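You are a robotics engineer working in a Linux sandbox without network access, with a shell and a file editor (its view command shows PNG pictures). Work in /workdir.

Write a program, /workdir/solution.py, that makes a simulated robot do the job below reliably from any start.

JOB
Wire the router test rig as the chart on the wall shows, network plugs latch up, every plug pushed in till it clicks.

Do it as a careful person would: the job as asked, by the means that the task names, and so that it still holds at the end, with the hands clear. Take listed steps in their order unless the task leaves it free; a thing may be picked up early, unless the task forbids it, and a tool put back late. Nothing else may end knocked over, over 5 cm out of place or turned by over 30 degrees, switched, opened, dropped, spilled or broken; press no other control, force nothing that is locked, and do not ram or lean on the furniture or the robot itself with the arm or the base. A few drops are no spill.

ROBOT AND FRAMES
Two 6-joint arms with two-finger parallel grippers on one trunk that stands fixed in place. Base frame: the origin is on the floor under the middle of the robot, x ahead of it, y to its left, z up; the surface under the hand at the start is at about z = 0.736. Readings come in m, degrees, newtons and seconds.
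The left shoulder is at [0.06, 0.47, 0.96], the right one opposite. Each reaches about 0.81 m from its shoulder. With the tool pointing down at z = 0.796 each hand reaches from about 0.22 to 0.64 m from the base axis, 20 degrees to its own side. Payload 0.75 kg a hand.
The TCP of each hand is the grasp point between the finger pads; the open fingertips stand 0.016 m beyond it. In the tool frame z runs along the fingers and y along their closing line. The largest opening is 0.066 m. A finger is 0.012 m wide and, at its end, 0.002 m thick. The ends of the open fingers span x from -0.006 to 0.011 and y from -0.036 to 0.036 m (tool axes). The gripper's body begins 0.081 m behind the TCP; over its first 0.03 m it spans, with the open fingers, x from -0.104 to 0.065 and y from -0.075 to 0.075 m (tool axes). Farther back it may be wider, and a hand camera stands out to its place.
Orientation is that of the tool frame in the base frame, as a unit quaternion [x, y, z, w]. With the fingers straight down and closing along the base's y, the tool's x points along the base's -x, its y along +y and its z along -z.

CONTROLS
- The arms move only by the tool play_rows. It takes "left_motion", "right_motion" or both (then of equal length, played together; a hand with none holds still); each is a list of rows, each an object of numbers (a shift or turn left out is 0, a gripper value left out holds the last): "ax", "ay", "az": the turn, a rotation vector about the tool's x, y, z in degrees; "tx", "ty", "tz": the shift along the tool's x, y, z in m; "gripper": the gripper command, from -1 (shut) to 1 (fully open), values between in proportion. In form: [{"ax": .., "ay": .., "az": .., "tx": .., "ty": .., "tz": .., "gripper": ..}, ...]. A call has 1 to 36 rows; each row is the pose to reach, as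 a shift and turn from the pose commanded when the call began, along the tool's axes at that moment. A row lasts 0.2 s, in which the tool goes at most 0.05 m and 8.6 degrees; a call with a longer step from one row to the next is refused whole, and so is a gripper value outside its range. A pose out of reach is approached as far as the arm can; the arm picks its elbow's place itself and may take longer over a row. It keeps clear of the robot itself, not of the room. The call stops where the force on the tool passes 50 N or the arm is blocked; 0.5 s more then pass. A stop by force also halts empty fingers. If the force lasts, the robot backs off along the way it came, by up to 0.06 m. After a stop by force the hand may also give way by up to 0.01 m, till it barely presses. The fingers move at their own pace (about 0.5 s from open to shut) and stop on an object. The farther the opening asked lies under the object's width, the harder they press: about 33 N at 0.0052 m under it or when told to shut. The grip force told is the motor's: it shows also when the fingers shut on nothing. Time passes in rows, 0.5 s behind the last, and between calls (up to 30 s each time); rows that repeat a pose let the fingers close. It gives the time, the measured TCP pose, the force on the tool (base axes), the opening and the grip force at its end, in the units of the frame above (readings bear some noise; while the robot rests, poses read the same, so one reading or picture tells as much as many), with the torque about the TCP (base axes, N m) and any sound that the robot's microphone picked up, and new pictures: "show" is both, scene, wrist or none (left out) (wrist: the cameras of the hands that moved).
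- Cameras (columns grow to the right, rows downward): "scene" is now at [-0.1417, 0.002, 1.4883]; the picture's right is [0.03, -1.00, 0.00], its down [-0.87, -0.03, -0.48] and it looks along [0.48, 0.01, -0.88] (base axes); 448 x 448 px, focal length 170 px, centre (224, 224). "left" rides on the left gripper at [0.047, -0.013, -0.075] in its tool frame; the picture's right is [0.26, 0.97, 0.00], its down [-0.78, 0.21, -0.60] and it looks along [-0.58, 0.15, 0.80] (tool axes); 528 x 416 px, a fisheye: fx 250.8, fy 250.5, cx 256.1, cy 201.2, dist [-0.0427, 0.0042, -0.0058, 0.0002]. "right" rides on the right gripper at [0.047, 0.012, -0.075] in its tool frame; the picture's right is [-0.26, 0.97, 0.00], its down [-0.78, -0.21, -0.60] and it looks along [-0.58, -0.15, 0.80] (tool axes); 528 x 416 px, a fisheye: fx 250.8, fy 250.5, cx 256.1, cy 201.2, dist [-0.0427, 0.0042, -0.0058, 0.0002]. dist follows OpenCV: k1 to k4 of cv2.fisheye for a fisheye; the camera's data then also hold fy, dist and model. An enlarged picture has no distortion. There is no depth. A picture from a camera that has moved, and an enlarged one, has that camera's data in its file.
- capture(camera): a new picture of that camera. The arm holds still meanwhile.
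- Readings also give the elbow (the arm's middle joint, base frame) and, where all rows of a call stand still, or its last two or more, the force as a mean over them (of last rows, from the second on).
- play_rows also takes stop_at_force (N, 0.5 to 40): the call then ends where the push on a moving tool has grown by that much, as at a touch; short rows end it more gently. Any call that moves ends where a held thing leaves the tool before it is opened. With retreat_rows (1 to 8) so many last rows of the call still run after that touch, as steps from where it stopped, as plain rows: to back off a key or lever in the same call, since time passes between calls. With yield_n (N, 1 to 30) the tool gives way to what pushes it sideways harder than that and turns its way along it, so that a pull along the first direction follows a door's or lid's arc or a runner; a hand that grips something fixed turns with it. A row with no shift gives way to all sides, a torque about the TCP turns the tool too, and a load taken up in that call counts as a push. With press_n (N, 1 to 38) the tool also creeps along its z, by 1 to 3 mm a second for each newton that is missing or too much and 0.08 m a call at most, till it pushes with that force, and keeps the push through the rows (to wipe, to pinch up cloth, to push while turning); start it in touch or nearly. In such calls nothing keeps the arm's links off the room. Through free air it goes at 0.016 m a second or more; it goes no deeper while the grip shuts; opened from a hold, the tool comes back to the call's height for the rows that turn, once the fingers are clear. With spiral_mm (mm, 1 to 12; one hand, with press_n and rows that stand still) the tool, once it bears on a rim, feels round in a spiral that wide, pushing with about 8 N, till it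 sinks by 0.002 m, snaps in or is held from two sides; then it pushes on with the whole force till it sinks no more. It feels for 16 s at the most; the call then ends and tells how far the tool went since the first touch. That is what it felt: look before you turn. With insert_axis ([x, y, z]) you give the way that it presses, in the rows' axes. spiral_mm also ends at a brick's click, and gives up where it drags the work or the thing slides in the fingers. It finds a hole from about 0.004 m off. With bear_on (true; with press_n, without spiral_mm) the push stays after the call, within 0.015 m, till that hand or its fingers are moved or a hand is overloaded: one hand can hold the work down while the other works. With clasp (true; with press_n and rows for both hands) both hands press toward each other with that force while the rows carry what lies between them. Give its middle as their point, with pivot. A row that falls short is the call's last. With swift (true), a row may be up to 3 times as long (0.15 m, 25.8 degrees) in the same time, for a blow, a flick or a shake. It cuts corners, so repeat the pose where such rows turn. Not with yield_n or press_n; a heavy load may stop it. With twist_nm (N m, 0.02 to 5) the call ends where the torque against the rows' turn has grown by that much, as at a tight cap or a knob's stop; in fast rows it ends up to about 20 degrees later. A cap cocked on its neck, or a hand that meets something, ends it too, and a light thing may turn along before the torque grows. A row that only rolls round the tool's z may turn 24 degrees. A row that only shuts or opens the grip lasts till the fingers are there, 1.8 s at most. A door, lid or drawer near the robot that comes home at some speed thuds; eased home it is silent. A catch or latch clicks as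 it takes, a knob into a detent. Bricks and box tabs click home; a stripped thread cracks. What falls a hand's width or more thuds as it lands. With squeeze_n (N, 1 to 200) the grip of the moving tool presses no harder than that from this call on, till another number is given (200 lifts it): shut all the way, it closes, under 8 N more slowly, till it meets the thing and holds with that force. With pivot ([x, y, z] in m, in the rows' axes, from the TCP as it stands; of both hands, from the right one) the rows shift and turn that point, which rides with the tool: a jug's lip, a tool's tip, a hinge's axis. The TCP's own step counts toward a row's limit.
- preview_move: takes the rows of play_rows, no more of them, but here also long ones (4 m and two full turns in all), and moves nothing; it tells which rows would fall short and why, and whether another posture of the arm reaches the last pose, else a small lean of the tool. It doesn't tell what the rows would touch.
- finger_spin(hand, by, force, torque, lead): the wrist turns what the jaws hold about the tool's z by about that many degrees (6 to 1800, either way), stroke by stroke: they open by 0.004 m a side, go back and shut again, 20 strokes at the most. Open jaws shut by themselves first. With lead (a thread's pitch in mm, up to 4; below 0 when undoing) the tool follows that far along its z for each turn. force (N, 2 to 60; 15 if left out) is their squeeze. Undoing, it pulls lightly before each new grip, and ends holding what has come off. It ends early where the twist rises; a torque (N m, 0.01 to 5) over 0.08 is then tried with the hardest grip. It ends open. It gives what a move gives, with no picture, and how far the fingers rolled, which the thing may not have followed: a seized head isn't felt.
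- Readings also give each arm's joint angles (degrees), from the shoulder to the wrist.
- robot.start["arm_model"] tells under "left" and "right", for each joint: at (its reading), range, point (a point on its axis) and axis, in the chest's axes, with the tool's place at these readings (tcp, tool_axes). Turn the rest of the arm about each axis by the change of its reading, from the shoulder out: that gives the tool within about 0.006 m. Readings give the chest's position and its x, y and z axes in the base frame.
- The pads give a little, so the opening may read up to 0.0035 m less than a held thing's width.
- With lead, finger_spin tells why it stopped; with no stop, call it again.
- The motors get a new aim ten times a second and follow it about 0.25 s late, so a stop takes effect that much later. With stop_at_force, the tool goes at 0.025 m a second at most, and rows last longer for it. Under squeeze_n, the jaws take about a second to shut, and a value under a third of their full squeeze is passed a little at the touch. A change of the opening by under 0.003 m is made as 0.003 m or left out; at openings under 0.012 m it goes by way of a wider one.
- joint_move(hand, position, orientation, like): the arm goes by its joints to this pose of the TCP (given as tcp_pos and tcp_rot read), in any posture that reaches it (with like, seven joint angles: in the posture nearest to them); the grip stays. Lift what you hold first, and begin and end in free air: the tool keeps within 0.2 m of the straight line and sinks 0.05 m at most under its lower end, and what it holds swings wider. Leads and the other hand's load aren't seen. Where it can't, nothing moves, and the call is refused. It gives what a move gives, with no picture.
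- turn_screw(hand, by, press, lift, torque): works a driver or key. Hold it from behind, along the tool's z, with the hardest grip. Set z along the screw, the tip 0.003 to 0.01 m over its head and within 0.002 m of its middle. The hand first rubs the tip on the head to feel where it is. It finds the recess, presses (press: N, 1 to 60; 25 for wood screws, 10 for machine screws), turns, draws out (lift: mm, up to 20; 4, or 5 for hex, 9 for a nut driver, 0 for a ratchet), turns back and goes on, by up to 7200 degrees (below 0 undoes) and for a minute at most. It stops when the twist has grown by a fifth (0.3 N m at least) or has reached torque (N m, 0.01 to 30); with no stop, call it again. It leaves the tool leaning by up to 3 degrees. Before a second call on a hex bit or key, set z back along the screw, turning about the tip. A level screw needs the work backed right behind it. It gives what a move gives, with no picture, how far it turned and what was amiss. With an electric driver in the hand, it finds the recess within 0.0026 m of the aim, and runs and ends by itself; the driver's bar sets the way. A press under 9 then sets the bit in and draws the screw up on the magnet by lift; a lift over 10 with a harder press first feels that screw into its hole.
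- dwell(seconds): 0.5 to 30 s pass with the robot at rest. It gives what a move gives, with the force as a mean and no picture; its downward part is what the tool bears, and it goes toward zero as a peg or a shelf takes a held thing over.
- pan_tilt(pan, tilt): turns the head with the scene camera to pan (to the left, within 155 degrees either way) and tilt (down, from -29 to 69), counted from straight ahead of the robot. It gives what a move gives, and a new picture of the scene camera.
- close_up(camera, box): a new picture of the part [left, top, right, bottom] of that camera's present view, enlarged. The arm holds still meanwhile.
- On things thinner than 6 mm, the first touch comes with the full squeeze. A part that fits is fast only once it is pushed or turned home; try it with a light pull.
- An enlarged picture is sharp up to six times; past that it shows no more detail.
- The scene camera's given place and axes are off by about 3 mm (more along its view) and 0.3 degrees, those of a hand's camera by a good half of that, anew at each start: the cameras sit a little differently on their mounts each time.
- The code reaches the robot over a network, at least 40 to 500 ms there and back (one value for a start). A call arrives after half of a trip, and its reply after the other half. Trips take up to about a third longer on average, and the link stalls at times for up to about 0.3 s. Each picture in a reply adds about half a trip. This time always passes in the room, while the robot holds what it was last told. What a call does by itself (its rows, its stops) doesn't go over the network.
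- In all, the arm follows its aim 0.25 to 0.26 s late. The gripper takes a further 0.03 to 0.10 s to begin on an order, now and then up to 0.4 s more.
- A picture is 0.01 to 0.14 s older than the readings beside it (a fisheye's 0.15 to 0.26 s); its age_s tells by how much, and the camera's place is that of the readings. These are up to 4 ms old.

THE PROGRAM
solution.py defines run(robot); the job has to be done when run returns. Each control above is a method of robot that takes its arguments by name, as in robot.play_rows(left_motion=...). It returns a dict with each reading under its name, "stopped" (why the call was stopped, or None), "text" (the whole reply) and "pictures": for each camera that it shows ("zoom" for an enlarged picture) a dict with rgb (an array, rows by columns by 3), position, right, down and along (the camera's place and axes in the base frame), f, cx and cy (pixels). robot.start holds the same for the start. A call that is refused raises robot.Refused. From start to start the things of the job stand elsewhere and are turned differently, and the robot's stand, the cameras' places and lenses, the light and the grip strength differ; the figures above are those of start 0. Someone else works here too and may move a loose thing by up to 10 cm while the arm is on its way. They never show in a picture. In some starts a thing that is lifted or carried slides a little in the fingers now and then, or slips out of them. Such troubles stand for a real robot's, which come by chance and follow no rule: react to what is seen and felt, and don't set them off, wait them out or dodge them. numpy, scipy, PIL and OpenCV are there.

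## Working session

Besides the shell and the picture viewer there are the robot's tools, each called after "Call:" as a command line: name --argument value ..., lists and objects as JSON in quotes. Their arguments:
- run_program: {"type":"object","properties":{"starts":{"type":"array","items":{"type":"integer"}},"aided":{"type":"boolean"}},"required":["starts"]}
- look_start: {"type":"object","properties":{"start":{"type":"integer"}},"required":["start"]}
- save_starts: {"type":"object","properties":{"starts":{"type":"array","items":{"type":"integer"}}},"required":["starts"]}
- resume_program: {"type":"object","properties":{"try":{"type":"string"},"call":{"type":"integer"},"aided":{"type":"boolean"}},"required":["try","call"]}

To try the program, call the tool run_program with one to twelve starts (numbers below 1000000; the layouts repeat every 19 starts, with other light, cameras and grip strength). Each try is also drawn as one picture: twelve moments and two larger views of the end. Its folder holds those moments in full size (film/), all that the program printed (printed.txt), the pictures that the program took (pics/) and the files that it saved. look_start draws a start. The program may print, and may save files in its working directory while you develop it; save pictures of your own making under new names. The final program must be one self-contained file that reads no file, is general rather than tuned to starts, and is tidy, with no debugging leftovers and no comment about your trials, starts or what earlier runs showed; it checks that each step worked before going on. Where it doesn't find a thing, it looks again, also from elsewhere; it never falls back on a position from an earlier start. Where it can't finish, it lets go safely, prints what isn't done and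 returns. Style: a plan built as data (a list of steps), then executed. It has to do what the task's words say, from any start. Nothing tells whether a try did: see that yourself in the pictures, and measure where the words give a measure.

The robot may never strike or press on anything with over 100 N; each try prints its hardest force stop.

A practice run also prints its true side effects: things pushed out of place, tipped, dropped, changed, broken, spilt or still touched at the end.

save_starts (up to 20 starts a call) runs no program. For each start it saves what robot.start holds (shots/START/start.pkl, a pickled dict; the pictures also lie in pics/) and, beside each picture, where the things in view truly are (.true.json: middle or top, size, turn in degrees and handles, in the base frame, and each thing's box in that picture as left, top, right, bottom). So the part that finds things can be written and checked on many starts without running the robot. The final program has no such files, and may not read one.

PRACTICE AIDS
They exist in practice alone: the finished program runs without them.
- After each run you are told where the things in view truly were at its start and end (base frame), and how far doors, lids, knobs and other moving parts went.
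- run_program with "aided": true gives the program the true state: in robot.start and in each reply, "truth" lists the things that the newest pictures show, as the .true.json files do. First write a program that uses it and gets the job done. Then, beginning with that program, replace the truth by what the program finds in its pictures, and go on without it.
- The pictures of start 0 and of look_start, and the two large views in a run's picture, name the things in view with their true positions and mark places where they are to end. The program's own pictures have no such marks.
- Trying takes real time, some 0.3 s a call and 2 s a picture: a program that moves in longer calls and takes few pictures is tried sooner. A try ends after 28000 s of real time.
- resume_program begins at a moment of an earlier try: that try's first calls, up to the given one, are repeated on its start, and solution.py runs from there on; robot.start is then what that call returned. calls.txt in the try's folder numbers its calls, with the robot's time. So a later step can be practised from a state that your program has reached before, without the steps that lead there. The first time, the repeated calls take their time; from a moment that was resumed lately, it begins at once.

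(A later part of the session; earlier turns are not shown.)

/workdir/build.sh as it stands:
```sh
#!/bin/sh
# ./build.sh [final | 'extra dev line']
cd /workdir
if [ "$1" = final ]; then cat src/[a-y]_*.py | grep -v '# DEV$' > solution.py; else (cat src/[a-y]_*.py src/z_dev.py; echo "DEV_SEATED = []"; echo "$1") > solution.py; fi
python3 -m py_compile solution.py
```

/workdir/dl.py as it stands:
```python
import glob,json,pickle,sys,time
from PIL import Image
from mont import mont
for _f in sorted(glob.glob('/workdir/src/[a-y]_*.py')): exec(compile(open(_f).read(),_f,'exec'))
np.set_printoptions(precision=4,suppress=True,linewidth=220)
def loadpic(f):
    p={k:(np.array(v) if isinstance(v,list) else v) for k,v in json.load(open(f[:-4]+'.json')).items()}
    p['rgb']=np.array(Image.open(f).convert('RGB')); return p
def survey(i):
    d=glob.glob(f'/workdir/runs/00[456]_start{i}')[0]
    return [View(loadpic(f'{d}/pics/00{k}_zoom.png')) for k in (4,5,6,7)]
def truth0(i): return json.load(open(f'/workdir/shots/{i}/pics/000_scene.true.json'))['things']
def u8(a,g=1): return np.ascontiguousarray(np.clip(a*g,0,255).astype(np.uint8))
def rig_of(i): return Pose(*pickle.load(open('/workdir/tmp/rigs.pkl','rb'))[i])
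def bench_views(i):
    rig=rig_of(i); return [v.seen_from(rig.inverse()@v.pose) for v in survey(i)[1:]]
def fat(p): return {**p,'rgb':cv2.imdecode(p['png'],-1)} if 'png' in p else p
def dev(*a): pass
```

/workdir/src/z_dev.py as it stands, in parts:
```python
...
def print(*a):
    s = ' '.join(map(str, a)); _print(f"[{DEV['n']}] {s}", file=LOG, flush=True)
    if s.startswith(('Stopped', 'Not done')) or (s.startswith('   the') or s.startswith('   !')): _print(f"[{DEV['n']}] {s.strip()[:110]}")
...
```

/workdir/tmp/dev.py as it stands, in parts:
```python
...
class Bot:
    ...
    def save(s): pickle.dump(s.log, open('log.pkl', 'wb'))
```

```bash
cd /workdir && cat src/i_plan.py
```

```text
# ---------------------------------------------------------------- where the fingers have room

TILTS = np.radians([12, 18, 25, 32, 40])
SKEWS = np.radians([0, -18, 18, -34, 34])
EASY_TILT = np.radians(23)
BITE = 5.7 * MM
DEEP_BITE = 8.5 * MM
TRAVEL_HEIGHT = 85 * MM
HOVER = 28 * MM
CABLE_OPENING = 15 * MM


def gripper_points(opening):
    """Points on the edges of the fingers and of the gripper's body, in the tool's frame."""
    fingers = [[across * (6 + 0.315 * up), side * (opening / 2 / MM + min(2 + 0.42 * up, 28)), 16 - up]
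               for up in range(0, 75, 6) for across in (-1, 0, 1) for side in (-1, 1)]
    rail = itertools.product((-22, 22), range(-75, 76, 15), (-81,))
    camera = itertools.product((40, 67), (-25, 0, 25), (-72, -100))
    bracket = itertools.product((-104, -70), (-22, 0, 22), (-98, -140))
    return MM * np.array([*fingers, *rail, *camera, *bracket])


def clearance(points, filled=()):
    """The least distance from these points to the devices and to the plugs in the filled sockets."""
    boxes = [([0, device.right - 2 * MM, -1], [0.2, device.left + 2 * MM, device.height]) for device in DEVICES]
    boxes += [(socket.centre - [45 * MM, 7 * MM, 8 * MM], socket.centre + [0, 7 * MM, 7 * MM]) for socket in filled]
    low, high = np.moveaxis(np.array(boxes), 1, 0)
    out = np.maximum(low - points[:, None], points[:, None] - high)
    return (np.linalg.norm(np.maximum(out, 0), axis=-1) + np.minimum(out.max(-1), 0)).min()


def seated_pose(socket):
    return IDENTITY.shifted(socket.centre + SHAPES[socket.kind].head * X)


def above(tool, height=TRAVEL_HEIGHT):
    """The pose, clear of the devices, from which the tool comes down to this one."""
    return Pose(tool.R, np.array([min(tool.p[0], -65 * MM), tool.p[1], height]))


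def fingertip_depth(tilt):
    """How far the fingertips reach below the TCP."""
    return 16 * MM * np.cos(tilt) + 6.2 * MM * abs(np.sin(tilt))


def on_bench(tool, opening):
    """The tool moved up or down between its fingers till the lower fingertip just meets the bench."""
    up = Z - tool.R[2, 1] * tool.R[:, 1]
    return tool.shifted(-tool(gripper_points(opening))[:, 2].min() / up[2] * up)


def crowding(clutter, tool, opening):
    """How much clutter the fingers would come down on, or close on."""
    points, weights = clutter
    tips = Pose(turn(np.arctan2(-tool.R[0, 1], tool.R[1, 1]) * Z), tool(16 * MM * Z))
    ahead, aside, up = tips.local(points).T
    inside = (ramp(ahead, 11 * MM, 8 * MM) * ramp(ahead + 0.35 * up, -13 * MM, -9 * MM)
              * ramp(np.abs(aside), opening / 2 + 6 * MM, opening / 2 + 3 * MM))
    return float(weights @ inside)


def lying_over(clutter, plug):
    """How much clutter lies on or hangs over the front of a plug."""
    points, weights = clutter
    ahead, aside, _ = plug.pose.local(points).T
    return float(weights @ ((ahead > -18 * MM) & (ahead < 2 * MM) & (np.abs(aside) < plug.shape.width / 2 + 3 * MM)))


def covering(connection, places):
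    """How far a lead, once it is plugged in, will bar the fingers from these places on the bench; up to 1."""
    left, right = (socket.y for socket in connection.sockets)
    angles, depth = np.linspace(0, np.pi, 50), 0.62 * CABLES[connection.colour] * MM - (left - right) / 2
    loop = np.c_[-32 * MM - depth * np.sin(angles), (left + right) / 2 + (left - right) / 2 * np.cos(angles)]
    bodies = list(itertools.product(np.linspace(-32 * MM, 0, 5), (left, right)))
    raised = 1 - 0.6 * (connection.colour == "black") * ramp(places[..., 0], -0.08, -0.12)
    return np.maximum(raised * ramp(KDTree(loop).query(places[..., :2])[0], 26 * MM, 10 * MM),
                      ramp(KDTree(bodies).query(places[..., :2])[0], 36 * MM, 24 * MM))


def landing(connection, socket):
    """The sockets under which a stiff network lead pushes its loose plug when the other goes into this socket."""
    left, right = connection.sockets
    return {other for other in SOCKETS if socket.kind == "network" and right.y < other.y < left.y and abs(other.y - socket.y) < 0.1}


@dataclass(frozen=True)
class Hold:
    """A way to take a plug. The pads meet it `grip` behind its tip; as they shut they turn it by `skew`."""
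    hand: Hand
    tilt: float
    grip: float
    skew: float = 0.0
    opening: float = 24 * MM
    back_out: bool = False

    @property
    def stance(self):
        return self.hand, self.tilt, self.skew

    def tool(self, pose, bite=DEEP_BITE):
        """The tool's pose for taking a plug at this pose. The fingertips reach so far below its axis, or to the bench."""
        yaw, tilt, pinch = yaw_of(pose) + self.skew, self.tilt - pitch_of(pose), pose(-self.grip * X)
        floor, depth = max(0.0, pinch[2] - bite), fingertip_depth(tilt)
        place = pinch * [1, 1, 0] - (depth - BITE) * np.tan(tilt) * heading(yaw)
        return Pose(tool_axes(yaw, tilt), place + (floor + depth) * Z)

    def carrying(self, pose):
        """The tool's pose when the plug in its fingers has this pose."""
        return replace(self, skew=0.0).tool(pose, BITE)


# ---------------------------------------------------------------- planning

@dataclass
class Lead:
    """Two plugs that belong together, and how sure that is."""
    plugs: tuple
    margin: float = np.inf


@dataclass
class Step:
    """One move of a plug on its way to a socket.

    "plug in" takes it there, and "push home" finishes that where it was left in the mouth. "hand over",
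    "turn over" and "unplug" lay it down at `place` for another hold, "lay aside" to make way for another
    lead. "tug" takes its cable at `place` and draws the plug into the open by `pull`. A step that only
    finds out how the plug truly lies ends as a "look".
    """
    action: str
    plug: Plug
    socket: Socket
    hold: Hold
    cost: float
    place: Pose = None
    pull: np.ndarray = None


class Planner:
    """Decides which plug goes where, by which hand and in which order."""

    def __init__(self, hands, connections):
        self.hands, self.connections = hands, connections
        self.bench = self.clutter = None
        self.filled, self.taken = [], []
        self.mates, self.holds, self.bench_strains, self.socket_strains = {}, {}, {}, {}

    def socket_strain(self, hold, socket):
        key = hold.hand, hold.tilt, hold.grip, socket
        if key not in self.socket_strains:
            tool = hold.carrying(seated_pose(socket))
            tightness = (8 - clearance(tool(gripper_points(24 * MM))) / MM) / 5.5
            self.socket_strains[key] = max(tightness, hold.hand.strain([above(tool), tool.shifted(6 * MM * X)]))
        return self.socket_strains[key]

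    def bench_strain(self, hold, plug):
        key = hold.stance, plug
        if key not in self.bench_strains:
            tool = hold.tool(plug.pose)
            self.bench_strains[key] = hold.hand.strain([above(tool), tool])
        return self.bench_strains[key]

    def has_room(self, tool, opening):
        points = tool(gripper_points(opening))
        return clearance(np.vstack([points, points + HOVER / 2 * Z, points + HOVER * Z]), self.filled) > 2 * MM

    def in_the_open(self, pose, shape):
        """Whether a plug at this pose lies well on the part of the bench that is seen and reached."""
        ends = pose([[0, 0, 0], [-shape.length, 0, 0]])
        return bool((ends[:, 0] < -25 * MM).all() and (np.abs(ends[:, 1] - 0.03) < 0.33).all()
                    and not self.bench.at(self.bench.hidden, ends - 10 * MM * X).any())

    def has_slack(self, plug, place, behind=0.0):
        """Whether the cable stays slack when its point so far behind the plug is brought to this place."""
        mate = self.mates[plug]
        return not mate.socket or np.linalg.norm(place - mate.collar) < 0.78 * (CABLES[plug.colour] * MM - behind)

    def count(self, socket, *actions):
        """How often steps of these kinds were taken for a socket."""
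        return sum(taken.socket == socket and taken.action in actions for taken in self.taken)

    def connection_of(self, socket):
        return next(connection for connection in self.connections if socket in connection.sockets)

    def unfinished(self, besides):
        return [connection for connection in self.connections
                if besides not in connection.sockets and not set(connection.sockets) <= set(self.filled)]

    def priced(self, step):
        """The step, made dearer by each time that the like of it was taken for its socket before."""
        alike = [taken for taken in self.taken if (taken.action, taken.socket) == (step.action, step.socket)]
        return replace(step, cost=step.cost + sum(2.0 + 1.5 * (taken.hold.stance == step.hold.stance) for taken in alike))

    def bench_holds(self, plug):
        """The ways that there is room to take a loose plug: rows of cost and hold, the best first."""
        shape, clutter, found = plug.shape, self.clutter.around(plug, within=0.07), []
        covered = lying_over(clutter, plug) > 0.3
        for tilt, skew, back in itertools.product(TILTS, SKEWS, np.array([0, 2.5, 4.5]) * MM):
            hold = Hold(None, tilt, shape.grip + back, skew, back_out=covered)
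            tool, span = hold.tool(plug.pose), shape.width / np.cos(skew) + 14 * MM * abs(np.tan(skew))
            options = [(6 * crowding(clutter, tool, span + play) + 40 * (14 * MM - play), span + play)
                       for play in np.array([14, 10, 7]) * MM if self.has_room(tool, span + play)]
            if options:
                cost, opening = min(options)
                cost += covered + 2 * abs(tilt - EASY_TILT) + 3 * abs(skew) + back * (100 + 1200 * abs(skew))
                found += [(cost, replace(hold, hand=hand, opening=opening)) for hand in self.hands]
        return sorted(found, key=lambda row: row[0])

    def socket_holds(self, socket, grip):
        """The ways to hold a plug that sits in a socket: rows of cost and hold, the best first."""
        holds = [Hold(hand, tilt, grip) for hand in self.hands for tilt in TILTS]
        found = [(self.socket_strain(hold, socket) ** 2 + 2 * abs(hold.tilt - EASY_TILT), hold)
                 for hold in holds if self.socket_strain(hold, socket) < 1]
        return sorted(found, key=lambda row: row[0])

    def take(self, plug, socket):
        """The cheapest step that takes a loose plug in the fingers toward a socket."""
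        best = Step("plug in", plug, socket, None, 50.0)
        for cost, hold in self.holds[plug]:
            if cost < best.cost and self.bench_strain(hold, plug) < 1:
                cost, strain = cost + 3 * plug.misses + self.bench_strain(hold, plug) ** 2, self.socket_strain(hold, socket)
                step = (Step("plug in", plug, socket, hold, cost + strain ** 2) if strain < 1
                        else Step("hand over", plug, socket, hold, cost + 3))
                best = min(best, self.priced(step), key=lambda step: step.cost)
        return best

    def tug(self, plug, socket):
        """The cheapest step that draws a plug into the open by its cable, or None."""
        cable = self.clutter.cables[plug]
        clutter, points = self.clutter.around(plug, cable), self.bench.places(cable, 2.5 * MM)
        pulled = [taken.pull for taken in self.taken if taken.action == "tug" and taken.socket == socket]
        easy, options = Hold(None, EASY_TILT, plug.shape.grip), []
        for index in range(2, len(points) - 2, 2):
            ahead = points[index - 2] - points[index + 2]
            place, behind = lying(points[index], ahead), (index + 1) * CABLE_STEP * MM
            cost = 6 * crowding(clutter, Hold(None, TILTS[0], 0.0).tool(place), CABLE_OPENING) + 15 * behind
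            if cost > 5 or self.bench.at(self.bench.hidden, [place.p, place.p - 12 * MM * X]).any():
                continue
            for swerve, length in itertools.product(np.radians(np.arange(-120, 121, 30)), (0.03, 0.05, 0.07, 0.1)):
                pull = -length * heading(yaw_of(place) + swerve)
                way = unit((plug.middle - place.p - 0.5 * pull) * [1, 1, 0])
                end = lying(place.p + pull + (behind + plug.shape.length) * way, way)
                if (np.linalg.norm(plug.collar - place.p - pull) > behind + 18 * MM and self.in_the_open(end, plug.shape)
                        and self.has_slack(plug, place.p + pull, behind)
                        and not self.bench.at(self.bench.hidden, [place.p + pull - 12 * MM * X])[0]):
                    passing = (self.clutter.from_raised(np.linspace(place.p, place.p + pull, 5)[1:]) < 16 * MM).sum()
                    again = sum(np.linalg.norm(pull - other) < 0.03 for other in pulled)
                    options.append((cost + 6 * crowding(clutter, easy.tool(end), 28 * MM) + 2 * passing + again + 8 * length
                                    + 0.6 * abs(swerve) + 0.4 * abs(yaw_of(end)) + 6 * abs(end.p[1] - socket.y), place, pull))
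        for cost, place, pull in sorted(options, key=lambda option: option[0])[:60]:
            for tilt, hand, skew in itertools.product(TILTS[:3], self.hands, (0.0, np.pi)):
                hold = Hold(hand, tilt, 0.0, skew, CABLE_OPENING)
                tools = [hold.tool(place), hold.tool(place).shifted(pull)]
                if (abs(wrap(yaw_of(place) + skew)) < 1.8 and all(self.has_room(tool, CABLE_OPENING) for tool in tools)
                        and hand.strain([above(tools[0]), *tools]) < 1):
                    return self.priced(Step("tug", plug, socket, hold, cost + 2.6, place, pull))
        return None

    def in_socket(self, action, plug, grip, cost):
        """The cheapest step of this kind for a plug that sits in a socket, or None."""
        steps = [self.priced(Step(action, plug, plug.socket, hold, cost + own)) for own, hold in self.socket_holds(plug.socket, grip)]
        return min(steps, key=lambda step: step.cost, default=None)

    def fetch(self, step):
        """The step itself or, where that is cheaper, a tug at its cable or a fresh start with the whole lead."""
        options, mate = [step], self.mates[step.plug]
        if step.cost > 4.5:
            options.append(self.tug(step.plug, step.socket))
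        if step.cost > 17 and mate.socket:
            options.append(self.in_socket("unplug", mate, mate.shape.grip + 2 * MM, 17 + 4 * self.count(mate.socket, "unplug")))
        return min(filter(None, options), key=lambda option: option.cost)

    def mend(self, plug, lead):
        """The step that a plug in a socket still needs, or None."""
        partner, = set(self.connection_of(plug.socket).sockets) - {plug.socket}
        astray = lead.margin > 10 and self.mates[plug].socket != (partner if partner in self.filled else None)
        if plug.home and not astray:
            return None
        pushes = self.count(plug.socket, "push home", "unplug") % 4
        action = "unplug" if astray or pushes == 3 else "push home"
        return self.in_socket(action, plug, plug.shape.neck if action == "push home" and pushes != 1 else plug.shape.grip + 2 * MM, -20)

    def assign(self, colour, leads):
        """Shares out the sockets among the leads of a colour: rows of lead, connection and steps."""
        own = [lead for lead in leads if lead.plugs[0].colour == colour]
        wanted = [connection for connection in self.connections if connection.colour == colour]
        options = []
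        for chosen in itertools.permutations(wanted, len(own)):
            for ways in itertools.product((1, -1), repeat=len(own)):
                rows = [(lead, connection, list(zip(lead.plugs[::way], connection.sockets)))
                        for lead, connection, way in zip(own, chosen, ways)]
                if all(plug.socket == (socket if socket in self.filled else None) for _, _, ends in rows for plug, socket in ends):
                    options.append([(lead, connection, [self.take(*end) for end in ends if not end[0].socket])
                                    for lead, connection, ends in rows])

        def effort(steps):
            """Short ways are best, and a lead whose ends needn't cross."""
            crossed = len(steps) == 2 and (steps[0].plug.pose.local(steps[1].plug.collar)[1]
                                           > steps[1].plug.pose.local(steps[0].plug.collar)[1])
            return (sum(min(step.cost, 8) + 60 * np.sum((step.plug.pose.p - step.socket.centre) ** 2) for step in steps)
                    + crossed * (1 if colour == "black" else 5))

        return min(options, key=lambda rows: sum(effort(steps) for _, _, steps in rows), default=[])

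    def blocking(self, connection):
        """How many other leads would have no clear place for their second plug once this one is in."""
        def blocked(other, filled):
            firsts = [socket for socket in other.sockets if socket in filled] or other.sockets
            return all(landing(other, socket) & filled for socket in firsts)

        return sum(blocked(other, {*self.filled, *connection.sockets}) > blocked(other, {*self.filled})
                   for other in self.unfinished(connection.sockets[0]))

    def delay(self, lead, connection):
        """Reasons to leave a lead for later: it is in doubt, or would be in the way of others."""
        cost = 12 * self.blocking(connection) + 3 * sum(covering(connection, plug.pinch) for plug in self.holds if plug not in lead.plugs)
        if any(plug.socket for plug in lead.plugs):
            cost += 1.5 * max(0.0, 8 - lead.margin) - 8
        return cost + sum(10 * max(0.0, 0.8 - plug.score) for plug in lead.plugs if plug.score)

    def stranding(self, step):
        """How awkwardly the lead's other plug would come to lie if this one went in first."""
        mate, socket = self.mates[step.plug], step.socket
        if mate.socket or step.plug.socket:
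            return 0.0
        cost = 2 * len(landing(self.connection_of(socket), socket) & set(self.filled))
        if CABLES[mate.colour] > 250:
            passed = (mate.pinch[1] - socket.y) * (mate.pinch[1] - step.plug.pinch[1]) < 0
            return cost + 2.5 * max(passed, ramp(abs(mate.pinch[1] - socket.y), 30 * MM, 12 * MM))
        tip = seated_pose(socket)(step.plug.pose.local(mate.pose.p))
        return cost + 40 * max(0.0, tip[0] + 5 * MM) + 80 * max(0.0, -0.29 - tip[1])

    def make_way(self, first, takes):
        """The steps that lay aside the plugs over which the lead of the first step will hang."""
        connection, steps = self.connection_of(first.socket), []
        for take in takes:
            if (take.socket not in connection.sockets and take.cost < 7 and self.count(take.socket, "lay aside") < 2
                    and take.plug.score > 0.8 and covering(connection, take.plug.pinch) > 0.6):
                step = replace(take, action="lay aside")
                place = self.free_place(step)
                if place and covering(connection, place(-step.plug.shape.grip * X)) < 0.3:
                    steps.append(step)
        return steps

    def plan(self, bench, leads):
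        """The steps that can be taken now, the most pressing first."""
        self.mates = {plug: mate for lead in leads for plug, mate in (lead.plugs, lead.plugs[::-1])}
        self.bench, self.clutter, self.bench_strains = bench, Clutter(bench, self.mates), {}
        self.filled = [plug.socket for plug in self.mates if plug.socket]
        self.holds = {plug: self.bench_holds(plug) if plug.score else [] for plug in self.mates if not plug.socket}
        plan, takes = [self.mend(plug, lead) for lead in leads for plug in lead.plugs if plug.socket], []
        for colour in COLOURS:
            for lead, connection, steps in self.assign(colour, leads):
                takes += steps
                steps = [self.fetch(step) for step in steps]
                shared = self.delay(lead, connection) + 0.3 * sum(min(step.cost, 8) for step in steps)
                plan += [replace(step, cost=0.7 * step.cost + self.stranding(step) + shared) for step in steps]
        plan = sorted((step for step in plan if step and step.hold), key=lambda step: step.cost)
        return self.make_way(plan[0], takes) + plan if plan and plan[0].action == "plug in" else plan

    def free_place(self, step):
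        """An open place to lay the plug down, from where a hand can take it on to its socket; or None."""
        plug, shape, mate = step.plug, step.plug.shape, self.mates[step.plug]
        x, y, yaws = (axis.ravel() for axis in np.mgrid[-0.19:-0.035:0.01, -0.28:0.3:0.005, -0.6:0.61:0.3])
        tips, ways = np.c_[x, y, np.full(len(x), BITE)], np.c_[np.cos(yaws), np.sin(yaws), np.zeros(len(x))]
        bodies = tips - np.linspace(5 * MM, 38 * MM, 6)[:, None, None] * ways
        room = KDTree(self.clutter.around(plug)[0][:, :2]).query(bodies[..., :2])[0].min(0)
        pinches = tips - shape.grip * ways
        costs = 250 * np.maximum(0, 19 * MM - room) + 0.5 * np.abs(yaws)
        costs += 3 * (self.clutter.from_raised(tips - np.linspace(0.05, 0.09, 4)[:, None, None] * ways).min(0) < 10 * MM)
        costs += sum(3 * covering(other, pinches) for other in self.unfinished(step.socket))
        costs += sum(1.5 * (np.linalg.norm(tips - taken.place.p, axis=1) < 25 * MM) for taken in self.taken
                     if taken.socket == step.socket and taken.place and taken.action != "tug")
        costs += 3 * ((pinches[:, 1] - mate.pinch[1]) * (plug.pinch[1] - mate.pinch[1]) < 0)
        to_here, to_socket = {"lay aside": (20, 2), "unplug": (5, 0)}.get(step.action, (5, 7.5))
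        costs += to_here * np.linalg.norm(pinches - plug.pinch + 0.08 * X * bool(plug.socket), axis=1)
        costs += to_socket * np.linalg.norm(tips - step.socket.centre, axis=1)
        onward = [hold for _, hold in self.socket_holds(step.socket, shape.grip + 2.5 * MM)] + [step.hold] * (step.action == "lay aside")
        for index in np.argsort(costs)[:2500]:
            pose = lying(tips[index], ways[index])
            tool = step.hold.carrying(pose)
            if (self.in_the_open(pose, shape) and self.has_slack(plug, pose(-shape.length * X)) and self.has_room(tool, 28 * MM)
                    and step.hold.hand.strain([tool]) < 0.95
                    and any(hold.hand.strain([above(hold.tool(pose)), hold.tool(pose)]) < 0.8 for hold in onward)):
                return pose
        return None
```

```bash
cd /workdir && cat src/f_bench.py src/h_trace.py
```

```text
# ---------------------------------------------------------------- the leads on the bench

COLOURS = ("blue", "green", "yellow", "black")


def kind_of(colour):
    return "power" if colour == "black" else "network"


def yaw_of(pose):
    return np.arctan2(pose.R[1, 0], pose.R[0, 0])


def pitch_of(pose):
    """How far a plug's nose points down."""
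    return -np.arcsin(pose.R[2, 0])


def roll_of(pose):
    return np.arctan2(pose.R[2, 1], pose.R[2, 2])


def lying(place, way):
    """The level pose at this place that heads this way."""
    return Pose(turn(np.arctan2(way[1], way[0]) * Z), place)


def ramp(values, low, high):
    return np.clip((values - low) / (high - low), 0, 1).astype(np.float32)


def disc(diameter):
    return cv2.getStructuringElement(cv2.MORPH_ELLIPSE, (diameter, diameter))


def within_devices(points, margin=0.0):
    return ((points[..., 0] > -margin) & (points[..., 1] < DEVICES[0].left + margin)
            & (points[..., 1] > DEVICES[-1].right - margin))


@dataclass(eq=False)
class Plug:
    """score tells how well it is seen (0: its place is only guessed), home that it is fully in its socket.

    glance is its pose as the head camera has it. looks and misses count how often a hand's camera has
    found it there, and how often not.
    """
    colour: str
    pose: Pose
    score: float = 1.0
    socket: Socket = None
    home: bool = False
    glance: Pose = None
    looks: int = 0
    misses: int = 0

    def lay(self, pose):
        self.pose, self.glance, self.socket, self.home, self.looks, self.misses = pose, pose, None, False, 0, 0

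    @property
    def shape(self):
        return SHAPES[kind_of(self.colour)]

    @property
    def middle(self):
        return self.pose(-self.shape.length / 2 * X)

    @property
    def pinch(self):
        return self.pose(-self.shape.grip * X)

    @property
    def collar(self):
        return self.pose(-self.shape.length * X)


class Bench:
    """Maps of what lies on the bench, from the head camera's views, in cells of a millimetre."""
    LEVEL = 4 * MM

    def __init__(self, views):
        self.views, self.eye = views, views[0].pose.p
        self.points = grid([-0.14, 0.03, self.LEVEL], -Y, -X, (0.96, 0.42), MM)
        self.rgb, seen = mosaic(views, self.points)
        logs = np.log(blur(self.rgb, 0.6) + 8)
        red, green, blue = np.moveaxis(logs, -1, 0)
        middle = seen & (np.abs(self.points[..., :2] - [-0.09, 0.0]) < [0.07, 0.3]).all(-1)
        off = logs - np.median(logs[middle], 0)
        hue = np.linalg.norm(off - off.mean(-1, keepdims=True), axis=-1)
        wood = seen & (hue < 0.17) & (np.abs(off.mean(-1)) < 0.55) & ~within_devices(self.points)
        weight = cv2.erode(wood.astype(np.float32), disc(5))
        ground = (blur(logs * weight[..., None], 10) + 1e-3 * np.median(logs[middle], 0)) / (blur(weight, 10) + 1e-3)[..., None]
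        over = logs - ground
        self.working_area = (self.points[..., 1] > -0.33) & (self.points[..., 1] < 0.41)
        self.hidden = cv2.morphologyEx((~wood).astype(np.uint8), cv2.MORPH_OPEN, disc(31)) > 0
        self.maps = {"blue": ramp(blue - np.maximum(red, green), 0.1, 0.35),
                     "green": ramp(green - np.maximum(red, blue), 0.1, 0.35),
                     "yellow": ramp(over[..., :2].min(-1) - 0.6 * over[..., 2], 0.07, 0.25) * (over[..., 0] > -0.15)}
        coloured = np.maximum(self.maps["blue"], self.maps["green"])
        warmth, wood_warmth = (np.exp(image[..., 0]) - 1.15 * np.exp(image[..., 2]) for image in (logs, ground))
        dull = ramp(1 - warmth / np.maximum(wood_warmth, 10), 0.65, 0.9) * (1 - cv2.dilate(coloured, disc(5)))
        self.maps["grey"] = ramp(over[..., 2] - over[..., 0], 0.15, 0.4) * ramp(over[..., 2], 0.0, 0.25) * (1 - coloured)
        dark = ramp(ground.max(-1) - logs.max(-1), 0.45, 0.95) * (1 - coloured)
        black = np.maximum(dark, dull * ramp(over[..., 1], 0.1, -0.15))
        gleams = np.minimum(dull, cv2.morphologyEx(black, cv2.MORPH_CLOSE, disc(7)))
        self.maps["black"] = np.maximum(black, gleams) * ~self.hidden * cv2.erode(seen.astype(np.uint8), disc(5))

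    def cells(self, points):
        """Where points at any height show in the maps: column and row."""
        flat = self.eye + (points - self.eye) * ((self.LEVEL - self.eye[2]) / (points[..., 2:] - self.eye[2]))
        return ((self.points[0, 0] - flat)[..., 1::-1] / MM).astype(np.float32)

    def at(self, image, points):
        cells = self.cells(np.asarray(points))
        return ndimage.map_coordinates(image, [cells[..., 1], cells[..., 0]], order=1, mode="nearest")

    def places(self, cells, heights):
        """The points at these heights that show in these cells."""
        flat = self.points[0, 0] - MM * np.c_[cells[:, ::-1], np.zeros(len(cells))]
        return self.eye + (flat - self.eye) * (np.reshape(heights, (-1, 1)) - self.eye[2]) / (self.LEVEL - self.eye[2])

    def hangs_in(self, plug, socket):
        """Whether a plug that was taken to lie on the bench must rather be up in this socket."""
        tip = self.places(self.cells(plug.pose.p)[None], SOCKET_HEIGHT)[0]
        return plug.score > 0 and plug.pose.p[0] > 5 * MM and abs(tip[1] - socket.y) < 5 * MM

    def silhouette(self, plug):
        mask = np.zeros(self.hidden.shape, np.uint8)
        for _, vertices in plug.shape.parts:
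            cv2.fillConvexPoly(mask, cv2.convexHull(np.rint(self.cells(plug.pose(vertices))).astype(np.int32)), 1)
        return cv2.dilate(mask, disc(5))

    def likeness(self, colour, pose):
        """How much the maps show a plug of this colour at this pose, up to 1."""
        shape = SHAPES[kind_of(colour)]

        def mean(name, backs, sides, up=0.0):
            return self.at(self.maps[name], pose([[-b * MM, s * MM, up] for b in backs for s in sides])).mean()

        top = shape.height / 3
        if colour == "black":
            body = mean(colour, range(11, 32, 2), (-3.5, 0, 3.5))
            ends = mean(colour, range(34, 46, 3), (0,)) - 0.5 * mean(colour, (-7, -5, -3), (0,))
            ends -= 0.7 * mean(colour, (1, 4), (-5.5, 5.5)) + 0.4 * mean(colour, (38, 42), (-7, 7))
        else:
            body = mean(colour, range(23, 36, 3), (-4, 0, 4), top)
            ends = mean("grey", (2, 5, 8), (-3, 0, 3), top) - mean(colour, (2, 5, 8), (-3, 0, 3), top)
        beside = min(mean(colour, range(14, 32, 4), (side * (shape.width / 2 / MM + 5),)) for side in (-1, 1))
        return 0.55 * body + 0.45 * ends - 0.4 * beside

    def candidates(self, colour, count):
        """Rough poses of plug-sized patches of a colour."""
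        shape, small = SHAPES[kind_of(colour)], cv2.resize(self.maps[colour], None, fx=0.5, fy=0.5, interpolation=cv2.INTER_AREA)
        kernel_points = grid(np.zeros(3), -Y, -X, (0.048, 0.048), 2 * MM)
        yaws, responses = np.arange(0, np.pi, np.pi / 18), []
        for yaw in yaws:
            along, across = np.abs(kernel_points @ heading(yaw)), np.abs(kernel_points @ heading(yaw + np.pi / 2))
            body = ramp(along, 13 * MM, 11 * MM) * ramp(across, shape.width / 2 + MM, shape.width / 2 - MM)
            beside = (along < 12 * MM) * (np.abs(across - shape.width / 2 - 4 * MM) < 2 * MM)
            responses.append(cv2.filter2D(small, -1, body / body.sum() - 0.35 * beside / beside.sum()))
        best, places = np.max(responses, 0), self.points[1::2, 1::2] + [0.5 * MM, 0.5 * MM, 0]
        best = best[:places.shape[0], :places.shape[1]] * ~within_devices(places, -8 * MM)
        for _ in range(count):
            row, column = np.unravel_index(np.argmax(best), best.shape)
            if best[row, column] < 0.35:
                return
            yaw = yaws[np.argmax([response[row, column] for response in responses])]
            yield places[row, column] * [1, 1, 0] + shape.height / 2 * Z, yaw
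            off = places - places[row, column]
            best[(np.abs(off @ heading(yaw)) < 16 * MM) & (np.abs(off @ heading(yaw + np.pi / 2)) < 6 * MM)] = 0

    def overlap(self, plug, other):
        """Whether two sightings are of one plug."""
        axes = [self.cells(p.pose(-np.linspace(10, 30, 11)[:, None] * MM * X)) for p in (plug, other)]
        return (KDTree(axes[1]).query(axes[0])[0] < 4.5).sum() >= 3

    def loose_plugs(self, colour, count, seated):
        """The likeliest plugs of a colour besides those in sockets, and then rival readings of the doubtful ones."""
        shape, found = SHAPES[kind_of(colour)], []
        for place, yaw in self.candidates(colour, count + len(seated) + 4):
            view = min(self.views, key=lambda v: np.abs(v.project(place) - np.array(v.rgb.shape[1::-1]) / 2).max())
            for way in (yaw, yaw + np.pi):
                rough = Pose(turn(way * Z), place + (shape.head + 13 * MM) * heading(way))
                pose, share = find_plug(view, shape, [rough], [5 * MM, 2.4 * MM, 0, 0, 0, 0.14],
                                        np.array([8 * MM, 5 * MM, 0.5 * MM, 0.01, 0.02, 0.2]))
                found.append(Plug(colour, pose, 0.65 * self.likeness(colour, pose) + 0.35 * share, glance=pose))
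        plugs, rivals = [], []
        for plug in sorted(found, key=lambda plug: -plug.score):
            better = [other for other in plugs + rivals if self.overlap(plug, other)]
            if plug.score < 0.45 or any(self.overlap(plug, other) for other in seated):
                continue
            if not better and len(plugs) < count:
                plugs.append(plug)
            elif better and all(0.6 < plug.score > other.score - 0.18 and plug.pose.R[:, 0] @ other.pose.R[:, 0] < 0.9 for other in better):
                rivals.append(plug)
        return plugs, rivals[:3]


# ---------------------------------------------------------------- which plugs belong together

CABLES = {"blue": 220, "green": 220, "yellow": 340, "black": 308}  # lengths in mm, which is in cells
SAGS = {"power": ((0.12, 14), (0.3, 6), (0.6, 3)),  # how a cable may hang from a socket: slope, least height in mm
        "network": ((0.0, 3), (0.12, 3), (0.25, 3))}
RAISED_END = 14
CABLE_STEP = 4
BENDS = np.array([-0.95, -0.6, -0.36, -0.22, -0.1, 0.0, 0.1, 0.22, 0.36, 0.6, 0.95])


def cable_costs(bench, colour):
    """For each cell, how unlikely it is that a cable of this colour runs there."""
    shown = blur(bench.maps[colour], 1.1)
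    own = 3.0 * (1 - ramp(shown / np.maximum(cv2.dilate(shown, disc(7)), 0.45), 0.15, 0.95)) ** 2
    others = np.max([bench.maps[name] for name in (*COLOURS, "grey") if name != colour], 0)
    cost = np.minimum(own, 3.0 - 2.2 * cv2.dilate(others, disc(5)))
    depth = cv2.distanceTransform(cv2.dilate(bench.hidden.astype(np.uint8), disc(5)), cv2.DIST_L2, 3)
    cost = np.where(depth > 0, np.minimum(cost, 0.35 + 3 * ramp(depth, 70, 90)), cost)
    return np.pad(np.where(within_devices(bench.points, -4 * MM), 3.0, cost)[1:-1, 1:-1], 1, constant_values=9)


def follow_cable(bench, costs, plug, steps, count):
    """The likeliest courses of a plug's cable. For each step: places, directions, costs and forerunners."""
    place = bench.cells(plug.collar)[None]
    way = np.arctan2(*(place - bench.cells(plug.middle)).T[::-1])
    cost, trail, last = np.zeros(1), [], np.array(costs.shape[::-1]) - 1
    for _ in range(steps):
        before = np.repeat(np.arange(len(way)), len(BENDS))
        way, cost = (way[:, None] + BENDS).ravel(), (cost[:, None] + np.minimum(5 * BENDS ** 2, 3.2 * np.abs(BENDS))).ravel()
        place = place[before]
        for _ in range(2):
            place = place + CABLE_STEP / 2 * np.c_[np.cos(way), np.sin(way)]
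            column, row = np.clip(np.rint(place).astype(int), 0, last).T
            cost = cost + costs[row, column] / 2
        size = np.where(bench.hidden[row, column], 4, 2)
        kinds = (column // size * size * 1000 + row // size * size) * 100 + (way % (2 * np.pi) // (0.07 * size)).astype(int)
        order = np.argsort(cost)[:4 * count]
        keep = order[np.sort(np.unique(kinds[order], return_index=True)[1])][:count]
        place, way, cost = place[keep], way[keep], cost[keep]
        trail.append((place, way, cost, before[keep]))
    return trail


def course(trail, step, index):
    places = []
    for place, _, _, before in trail[step::-1]:
        places.append(place[index])
        index = before[index]
    return np.array(places[::-1])


def cable_from(bench, costs, plug, length):
    """The cells through which a plug's cable runs over its first millimetres."""
    trail = follow_cable(bench, costs, plug, length // CABLE_STEP + 3, 600)
    return course(trail, len(trail) - 1, 0)[:-3]


def join(bench, trail, end, length):
    """The cost and the course of the best cable of this length that runs to the plug `end`, or to anywhere."""
    best = np.inf, 0, 0
    for step, (place, way, cost, _) in enumerate(trail):
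        total = cost + 4 * np.log1p((((step + 1) * CABLE_STEP - length) / 14) ** 2)
        if end is not None:
            collar = bench.cells(end.collar)
            inward = np.arctan2(*(bench.cells(end.middle) - collar)[::-1])
            total = total + ((place - collar) ** 2).sum(1) / 12 + 4 * wrap(way - inward) ** 2
        if abs(step * CABLE_STEP - length) < 50:
            best = min(best, (total.min(), step, total.argmin()))
    return best[0], course(trail, *best[1:])


def guess_mate(bench, plug):
    """A plug that isn't seen, put where the cable of this one seems to end."""
    length = CABLES[plug.colour] + RAISED_END * (plug.socket is not None)
    before, collar = bench.places(cable_from(bench, cable_costs(bench, plug.colour), plug, length)[[-4, -1]], bench.LEVEL)
    return Plug(plug.colour, lying(collar + plug.shape.length * unit(collar - before), collar - before), 0.0)


def disjoint(pairs, count, rivals):
    """All ways to choose so many pairs with no plug, nor a rival reading of it, in two of them."""
    if count == 0:
        yield ()
        return
    for index, pair in enumerate(pairs):
        used = {rival for plug in pair for rival in rivals.get(plug, ())}
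        rest = [other for other in pairs[index + 1:] if not used & set(other)]
        yield from ((pair, *more) for more in disjoint(rest, count - 1, rivals))


def pair_up(bench, plugs, count, bonds):
    """Sorts look-alike plugs into so many leads.

    bonds holds what earlier looks told for a pair. Gives, for each lead's pair of plugs (None for an
    end that isn't seen), by how much it beats all other readings of the picture.
    """
    colour = plugs[0].colour
    costs = cable_costs(bench, colour)
    rows, columns = np.nonzero((bench.maps[colour] > 0.6) & ~within_devices(bench.points, 5 * MM) & bench.working_area)
    ink = np.c_[columns, rows][::4]
    trails = {plug: follow_cable(bench, costs, plug, (CABLES[colour] + 50) // CABLE_STEP, 4000) for plug in plugs}
    rivals, worth = {plug: {other for other in plugs if bench.overlap(plug, other)} for plug in plugs}, {}
    for pair in [(plug, other) for plug, other in itertools.combinations([*plugs, None], 2) if other not in rivals[plug]]:
        ends = [plug for plug in pair if plug is not None]
        length = CABLES[colour] + RAISED_END * sum(plug.socket is not None for plug in ends)
        cost, cable = min((join(bench, trails[a], b, length) for a, b in (pair, pair[::-1]) if a is not None),
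                          key=lambda joined: joined[0])
        bodies = [bench.cells(plug.pose(-np.linspace(0, plug.shape.length, 12)[:, None] * X)) for plug in ends]
        covered = (KDTree(cable).query(ink)[0] < 5) | (KDTree(np.vstack(bodies)).query(ink)[0] < 8)
        cost += sum(25 * max(0.0, 0.9 - plug.score) for plug in ends) + 18 * (2 - len(ends))
        worth[pair] = cost - bonds.get(frozenset(pair), 0.0), covered
    totals = {}
    for leads in next(filter(None, (list(disjoint(list(worth), most, rivals)) for most in range(count, 0, -1)))):
        left_out = sum(plug.socket is not None and not any(plug in pair for pair in leads) for plug in plugs)
        totals[leads] = (sum(worth[pair][0] for pair in leads) + 1000 * left_out
                         - 0.1 * np.any([worth[pair][1] for pair in leads], 0).sum())
    best = min(totals, key=totals.get)
    return {pair: min((total for leads, total in totals.items() if pair not in leads), default=np.inf) - totals[best]
            for pair in best}


class Clutter:
    """All that lies on the bench or hangs over it from the sockets, as points with weights."""

    def __init__(self, bench, mates):
        self.bench = bench
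        self.costs = {colour: cable_costs(bench, colour) for colour in {plug.colour for plug in mates}}
        self.maps = {name: ramp(image, 0.4, 0.8) * ~within_devices(bench.points, MM) for name, image in bench.maps.items()}
        hanging, self.cables = [np.zeros((0, 3))], {}
        for plug, mate in mates.items():
            cable = cable_from(bench, self.costs[plug.colour], plug, CABLES[plug.colour] // 2 + 16 * bool(plug.socket and mate.socket))
            if plug.socket:
                self._erase(self.maps, plug, cable)
                along = CABLE_STEP * MM * np.arange(1, len(cable) + 1)
                for slope, floor in SAGS[kind_of(plug.colour)]:
                    hanging.append(bench.places(cable, np.maximum(SOCKET_HEIGHT - slope * along, floor * MM)))
            else:
                self.cables[plug] = cable
        self.hanging = np.vstack(hanging)
        bodies = [plug.pose(-np.linspace(0, plug.shape.length, 6)[:, None] * X) for plug in mates if plug.socket]
        self.raised = KDTree(np.vstack([self.hanging[self.hanging[:, 2] > 12 * MM], *bodies])[:, :2])

    def from_raised(self, points):
        """How far these points lie from all that is up in the air, seen from above."""
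        return self.raised.query(np.asarray(points)[..., :2])[0]

    def _erase(self, maps, plug, cable):
        own = self.bench.silhouette(plug)
        if len(cable):
            cv2.polylines(own, [np.rint([self.bench.cells(plug.collar), *cable]).astype(np.int32)], False, 1, 9)
        for name in (plug.colour, "grey", "black"):
            maps[name] = maps[name] * (1 - own)
        return own

    def around(self, plug, cable=(), within=np.inf):
        """Points and weights (areas in square centimetres) of all but a plug and a part of its cable."""
        maps = dict(self.maps)
        erased = cv2.dilate(self._erase(maps, plug, cable), disc(5))
        shown = np.max(list(maps.values()), 0)[::2, ::2]
        others = [course[len(cable) + 8:] if other is plug else course for other, course in self.cables.items() if other.score]
        alongside = self.bench.places(np.vstack([np.zeros((0, 2)), *others]), self.bench.LEVEL)
        alongside = alongside[self.bench.at(erased, alongside) > 0]
        points = np.vstack([self.bench.points[::2, ::2][shown > 0.1], self.hanging, alongside])
        weights = np.r_[0.04 * shown[shown > 0.1], np.full(len(self.hanging), 0.1), np.full(len(alongside), 0.25)]
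        near = np.linalg.norm(points - plug.middle, axis=1) < within
        return points[near], weights[near]
```

```bash
cd /workdir && python3 lg.py 027_start32 190 270; cat ed.py lg.py sv.py hv.py both.sh | head -120
```

```text
== runs/027_start32
[196] press [ 1.9 -0.5 -0.2] -> [ 8.6 -0.8 -1.8] None ): it sank and bears again, or is held fro
[197] press [ 8.6 -0.8 -1.8] -> [ 8.5 -1.3 -4.7] None 
[198] press [ 8.5 -1.3 -4.7] -> [12.7 -1.1 -6.4] snap ): it sank and bears again, or is held fro
[201] seat [-0.6 0. 0.1] [0.9 0. 0.1] share 0.95 10
[207] survey [57, 57, 32] 0 unseen
[207] plug in: yellow plug, router LAN 2, left hand
[207] at [-36.6 -10.7 5.5] [27.6 0.8 -0.3] tilt 32 skew -34 grip 25 open 36 [(4, 'p', -5.1), (2, 'p', 3.8), (0, 'p', 4.7), (1, 'p', 12.3), (6, 'p', 12.3), (9, 'p', 18.1), (8, 't', 18.3)] 
[210] spot [-38. -11.9 5.2] [27.8 -0.4 -0.1] share 0.94 gap 36.7
[213] low [-1.1 -1.2 -0.9] force [-5.7 13.1 5.9]
[214] shut [-1.5 -1.8 -1. ] gap 13.9
[216] gauge [-38. -22.3 29.2] [ 7.1 0. -1.1] share 0.88 gap 13.9
[216] latch 0.26
[216] the plug sits askew in the fingers
[221] heard thud
[221] stop stopped in row 9 (left hand): the force on the tool passed its limit at 52 N (the readings are from after the stop); the commanded pose is now the measured one
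[227] survey [87, 25, 33] 0 unseen
[227] tug: yellow plug, router LAN 2, left hand
[227] at [ -0.6 167.4 4. ] [91.8 0. 0. ] tilt 12 skew 0 grip 0 open 15 [(4, 't', 1.0), (2, 'p', 3.8), (0, 'p', 4.7), (8, 'p', 12.3), (1, 'p', 12.3), (6, 'p', 12.3), (9, 'p', 14.8)] [-22.1 38
[231] low [ 1. -0.1 -1. ] force [ 2.6 -3.1 4.6]
[232] shut [ 1.2 0.1 -1.1] gap 3.7
[240] survey [97, 38, 31] 0 unseen
[240] tug: yellow plug, router LAN 2, right hand
[240] at [-4. 80.8 5.4] [18.2 1.2 0.1] tilt 12 skew 0 grip 0 open 15 [(4, 't', -0.7), (2, 'p', 3.8), (0, 'p', 4.7), (8, 'p', 12.3), (1, 'p', 12.3), (6, 'p', 12.3), (9, 'p', 14.8)] [-112.9 20
[245] low [ 0. -0.3 -0.4] force [-0.6 -2.6 6.9]
[246] shut [-2.1 2.4 -0.2] gap 3.3
[250] stop stopped in row 6 (right hand): the force on the tool passed its limit at 61 N (the readings are from after the stop); the commanded pose is now the measured one
[251] heard pop
[255] seat [-2.2 1.3 -0.1] [-0.5 0.1 0. ] share 0.13 5
[255] socket 0.98 [-0.7 -0.6]
[255] the plug is not in router 12 V
[260] seat [-2.8 -0.2 0. ] [-2.3 -0.9 -0.6] share 0.94 13
[262] seat [-1. 0.3 0.2] [2.1 0.5 0.1] share 0.92 12
[264] seat [-1. 0.6 0.2] [-0.2 -0.4 -0.1] share 0.87 10
[266] seat [2.2 0. 0.2] [ 0.3 -0.6 0.1] share 0.74 7
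def sub(f,a,b):
    f='/workdir/src/'+[n for n in __import__('os').listdir('/workdir/src') if n.startswith(f+'_')][0]
    s=open(f).read(); assert s.count(a)==1,(f,s.count(a),a); open(f,'w').write(s.replace(a,b))
def between(f,a,b,new):
    import os
    s=open('/workdir/src/'+[n for n in os.listdir('/workdir/src') if n.startswith(f+'_')][0]).read(); i=s.index(a); j=s.index(b,i) if b else len(s); sub(f,s[i:j],new)
"""lg.py RUN [from to]: compact log; with a range, full lines"""
import sys,glob,re
for d in sorted(glob.glob(f'runs/{sys.argv[1]}*')):
    L=open(d+'/log.txt').read().split('\n'); print('==',d)
    if len(sys.argv)>2:
        for l in L:
            m=re.match(r'\[(\d+)\]',l)
            if m and int(sys.argv[2])<=int(m[1])<=int(sys.argv[3]): print(re.sub(r' +',' ',l)[:190])
        continue
    k=-1; out=[]
    for l in L:
        m=re.match(r'\[(\d+)\] (plug in|hand over|tug|lay aside|unplug|push home): (\w+) plug, (.*), (\w)\w+ hand',l)
        if 'survey' in l: k+=1
        if m: out.append(f'{k}@{m[1]}:{m[2].split()[0]} {m[3][:3]} {m[4][-9:].replace(" ","")} {m[5]}')
        elif re.match(r'\[\d+\]    the',l): out[-1]+=' !'+l.split('   the')[1][:28]
    print(' | '.join(out))
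import sys,glob,cv2,numpy as np
from PIL import Image
from mont import mont
d=glob.glob(f'runs/{sys.argv[1]}*')[0]; fs=sorted(glob.glob(d+'/survey_*.jpg'))
ks=[int(a) for a in sys.argv[2:]] or range(len(fs))
mont([np.array(Image.open(fs[k]))[30:385,110:860] for k in ks],'tmp/a.png',3 if len(ks)>2 else 2,0.7 if len(ks)>2 else 1.0)
"""hv.py RUN call|tag.. [RUN2 ...]: hand pictures with fitted outline (last fit of each call)"""
from dl import *
groups=[]; ims=[]
for a in sys.argv[1:]:
    if '_' in a or not groups: groups.append([a])
    else: groups[-1].append(a)
for run,*want in groups:
  d=(glob.glob(f'runs/{run}') or glob.glob(f'runs/{run}*'))[0]; P={p[0].split()[0]:p for p in pickle.load(open(d+'/pics.pkl','rb'))}
  for tag,kind,pic,cam,tool,gap,pose in P.values():
    if tag.split()[0] in want or tag.split()[1] in want:
        v=View(fat(pic),Pose(*cam)); im=u8(255*(v.rgb/255)**0.7,1.15); T=Pose(*pose)
        for q in v.project(T(outline(SHAPES[kind],v,T,1.5*MM).points)): cv2.circle(im,tuple(map(int,q+.5)),1,(255,0,255),-1)
        im=np.ascontiguousarray(im[::-1,::-1]); cv2.putText(im,d.split('start')[1]+':'+tag,(5,25),0,0.9,(0,255,255),2); ims.append(cv2.resize(im,(300,300),interpolation=cv2.INTER_AREA))
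mont(ims,'tmp/a.png',min(5,len(ims)),1)
#!/bin/sh
# both.sh RUN "survey ks" "hand calls"
cd /workdir; python3 sv.py $1 $2; cp tmp/a.png tmp/b.png; python3 hv.py $1 $3; python3 -c "
from PIL import Image
a,b=Image.open('tmp/b.png'),Image.open('tmp/a.png'); c=Image.new('RGB',(max(a.width,b.width),a.height+b.height)); c.paste(a,(0,0)); c.paste(b,(0,a.height)); c.save('tmp/a.png')"
```

```bash
cd /workdir && ./both.sh 027_start32 "6 7 8 9 10" "210 216" && sed -n '214,226p;244,254p' runs/027_start32/calls.txt | cut -c1-260
```

```text
214 447.5 s play_rows
215 449.3 s play_rows
216 449.4 s close_up
217 454.6 s play_rows
218 456.1 s play_rows
219 458.5 s play_rows
220 460.7 s play_rows
221 462.9 s play_rows
222 463.9 s play_rows
223 467.3 s play_rows
224 468.2 s joint_move
225 468.2 s close_up
226 468.4 s close_up
244 523.6 s play_rows
245 525.4 s play_rows
246 527.0 s play_rows
247 529.8 s play_rows
248 531.4 s play_rows
249 533.3 s play_rows
250 535.0 s play_rows
251 536.0 s play_rows
252 539.4 s play_rows
253 540.3 s joint_move
254 545.8 s play_rows
```

View /workdir/tmp/a.png

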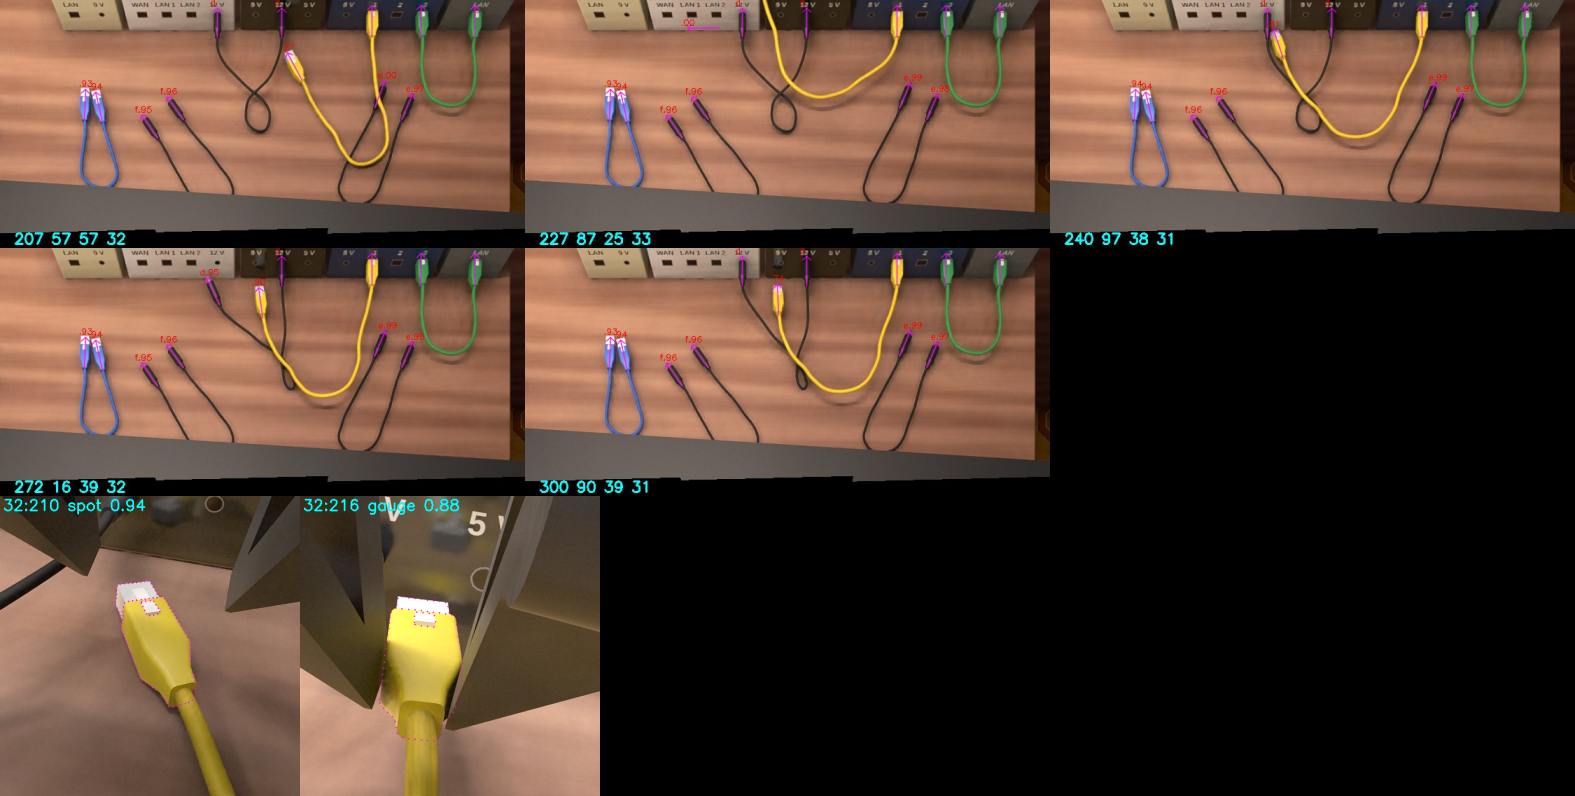

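```bash
cd /workdir && cat mkexp.py; cp solution.py tmp/sol_dev027.py; cat > solution.py <<'EOF'
import numpy as np
from PIL import Image
def run(robot):
    s=robot.start
    for h in ('left','right'): print(h, s[h+'_tcp_pos'], s[h+'_finger_gap'], s[h+'_wrist_force'])
    h='left' if s['left_tcp_pos'][2]<s['right_tcp_pos'][2] else 'right'
    a=robot.capture(camera=h)['pictures'][h]['rgb']
    b=robot.close_up(camera='scene',box=[160,150,290,280])['pictures']['zoom']['rgb']
    Image.fromarray(np.asarray(a,np.uint8)).save('a.png'); Image.fromarray(np.asarray(b,np.uint8)).save('b.png')
EOF
```

```text
"""mkexp.py RUN body.py : dev build + calibration of RUN + body (defines exp(job))"""
import sys,subprocess,base64,glob
subprocess.run(['./build.sh'])
d=glob.glob(f'runs/{sys.argv[1]}*')[0]
s=f'''
import base64
def run(robot):
    model, values, r, p = pickle.loads(base64.b64decode({base64.b64encode(open(d+"/cal.pkl","rb").read())!r}))
    robot.start['arm_model'] = model
    if 'clock' not in robot.start: robot.start.update(robot.dwell(seconds=0.5))
    job = Job(robot); job.calibration.values = values; job.calibration.first_rig = job.rig = Pose(r, p); DEV['kind'] = 'power'
    try: exp(job)
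    finally: pickle.dump(DEV['pics'], open('pics.pkl', 'wb'))
'''
open('solution.py','a').write(s+open(sys.argv[2]).read())
```

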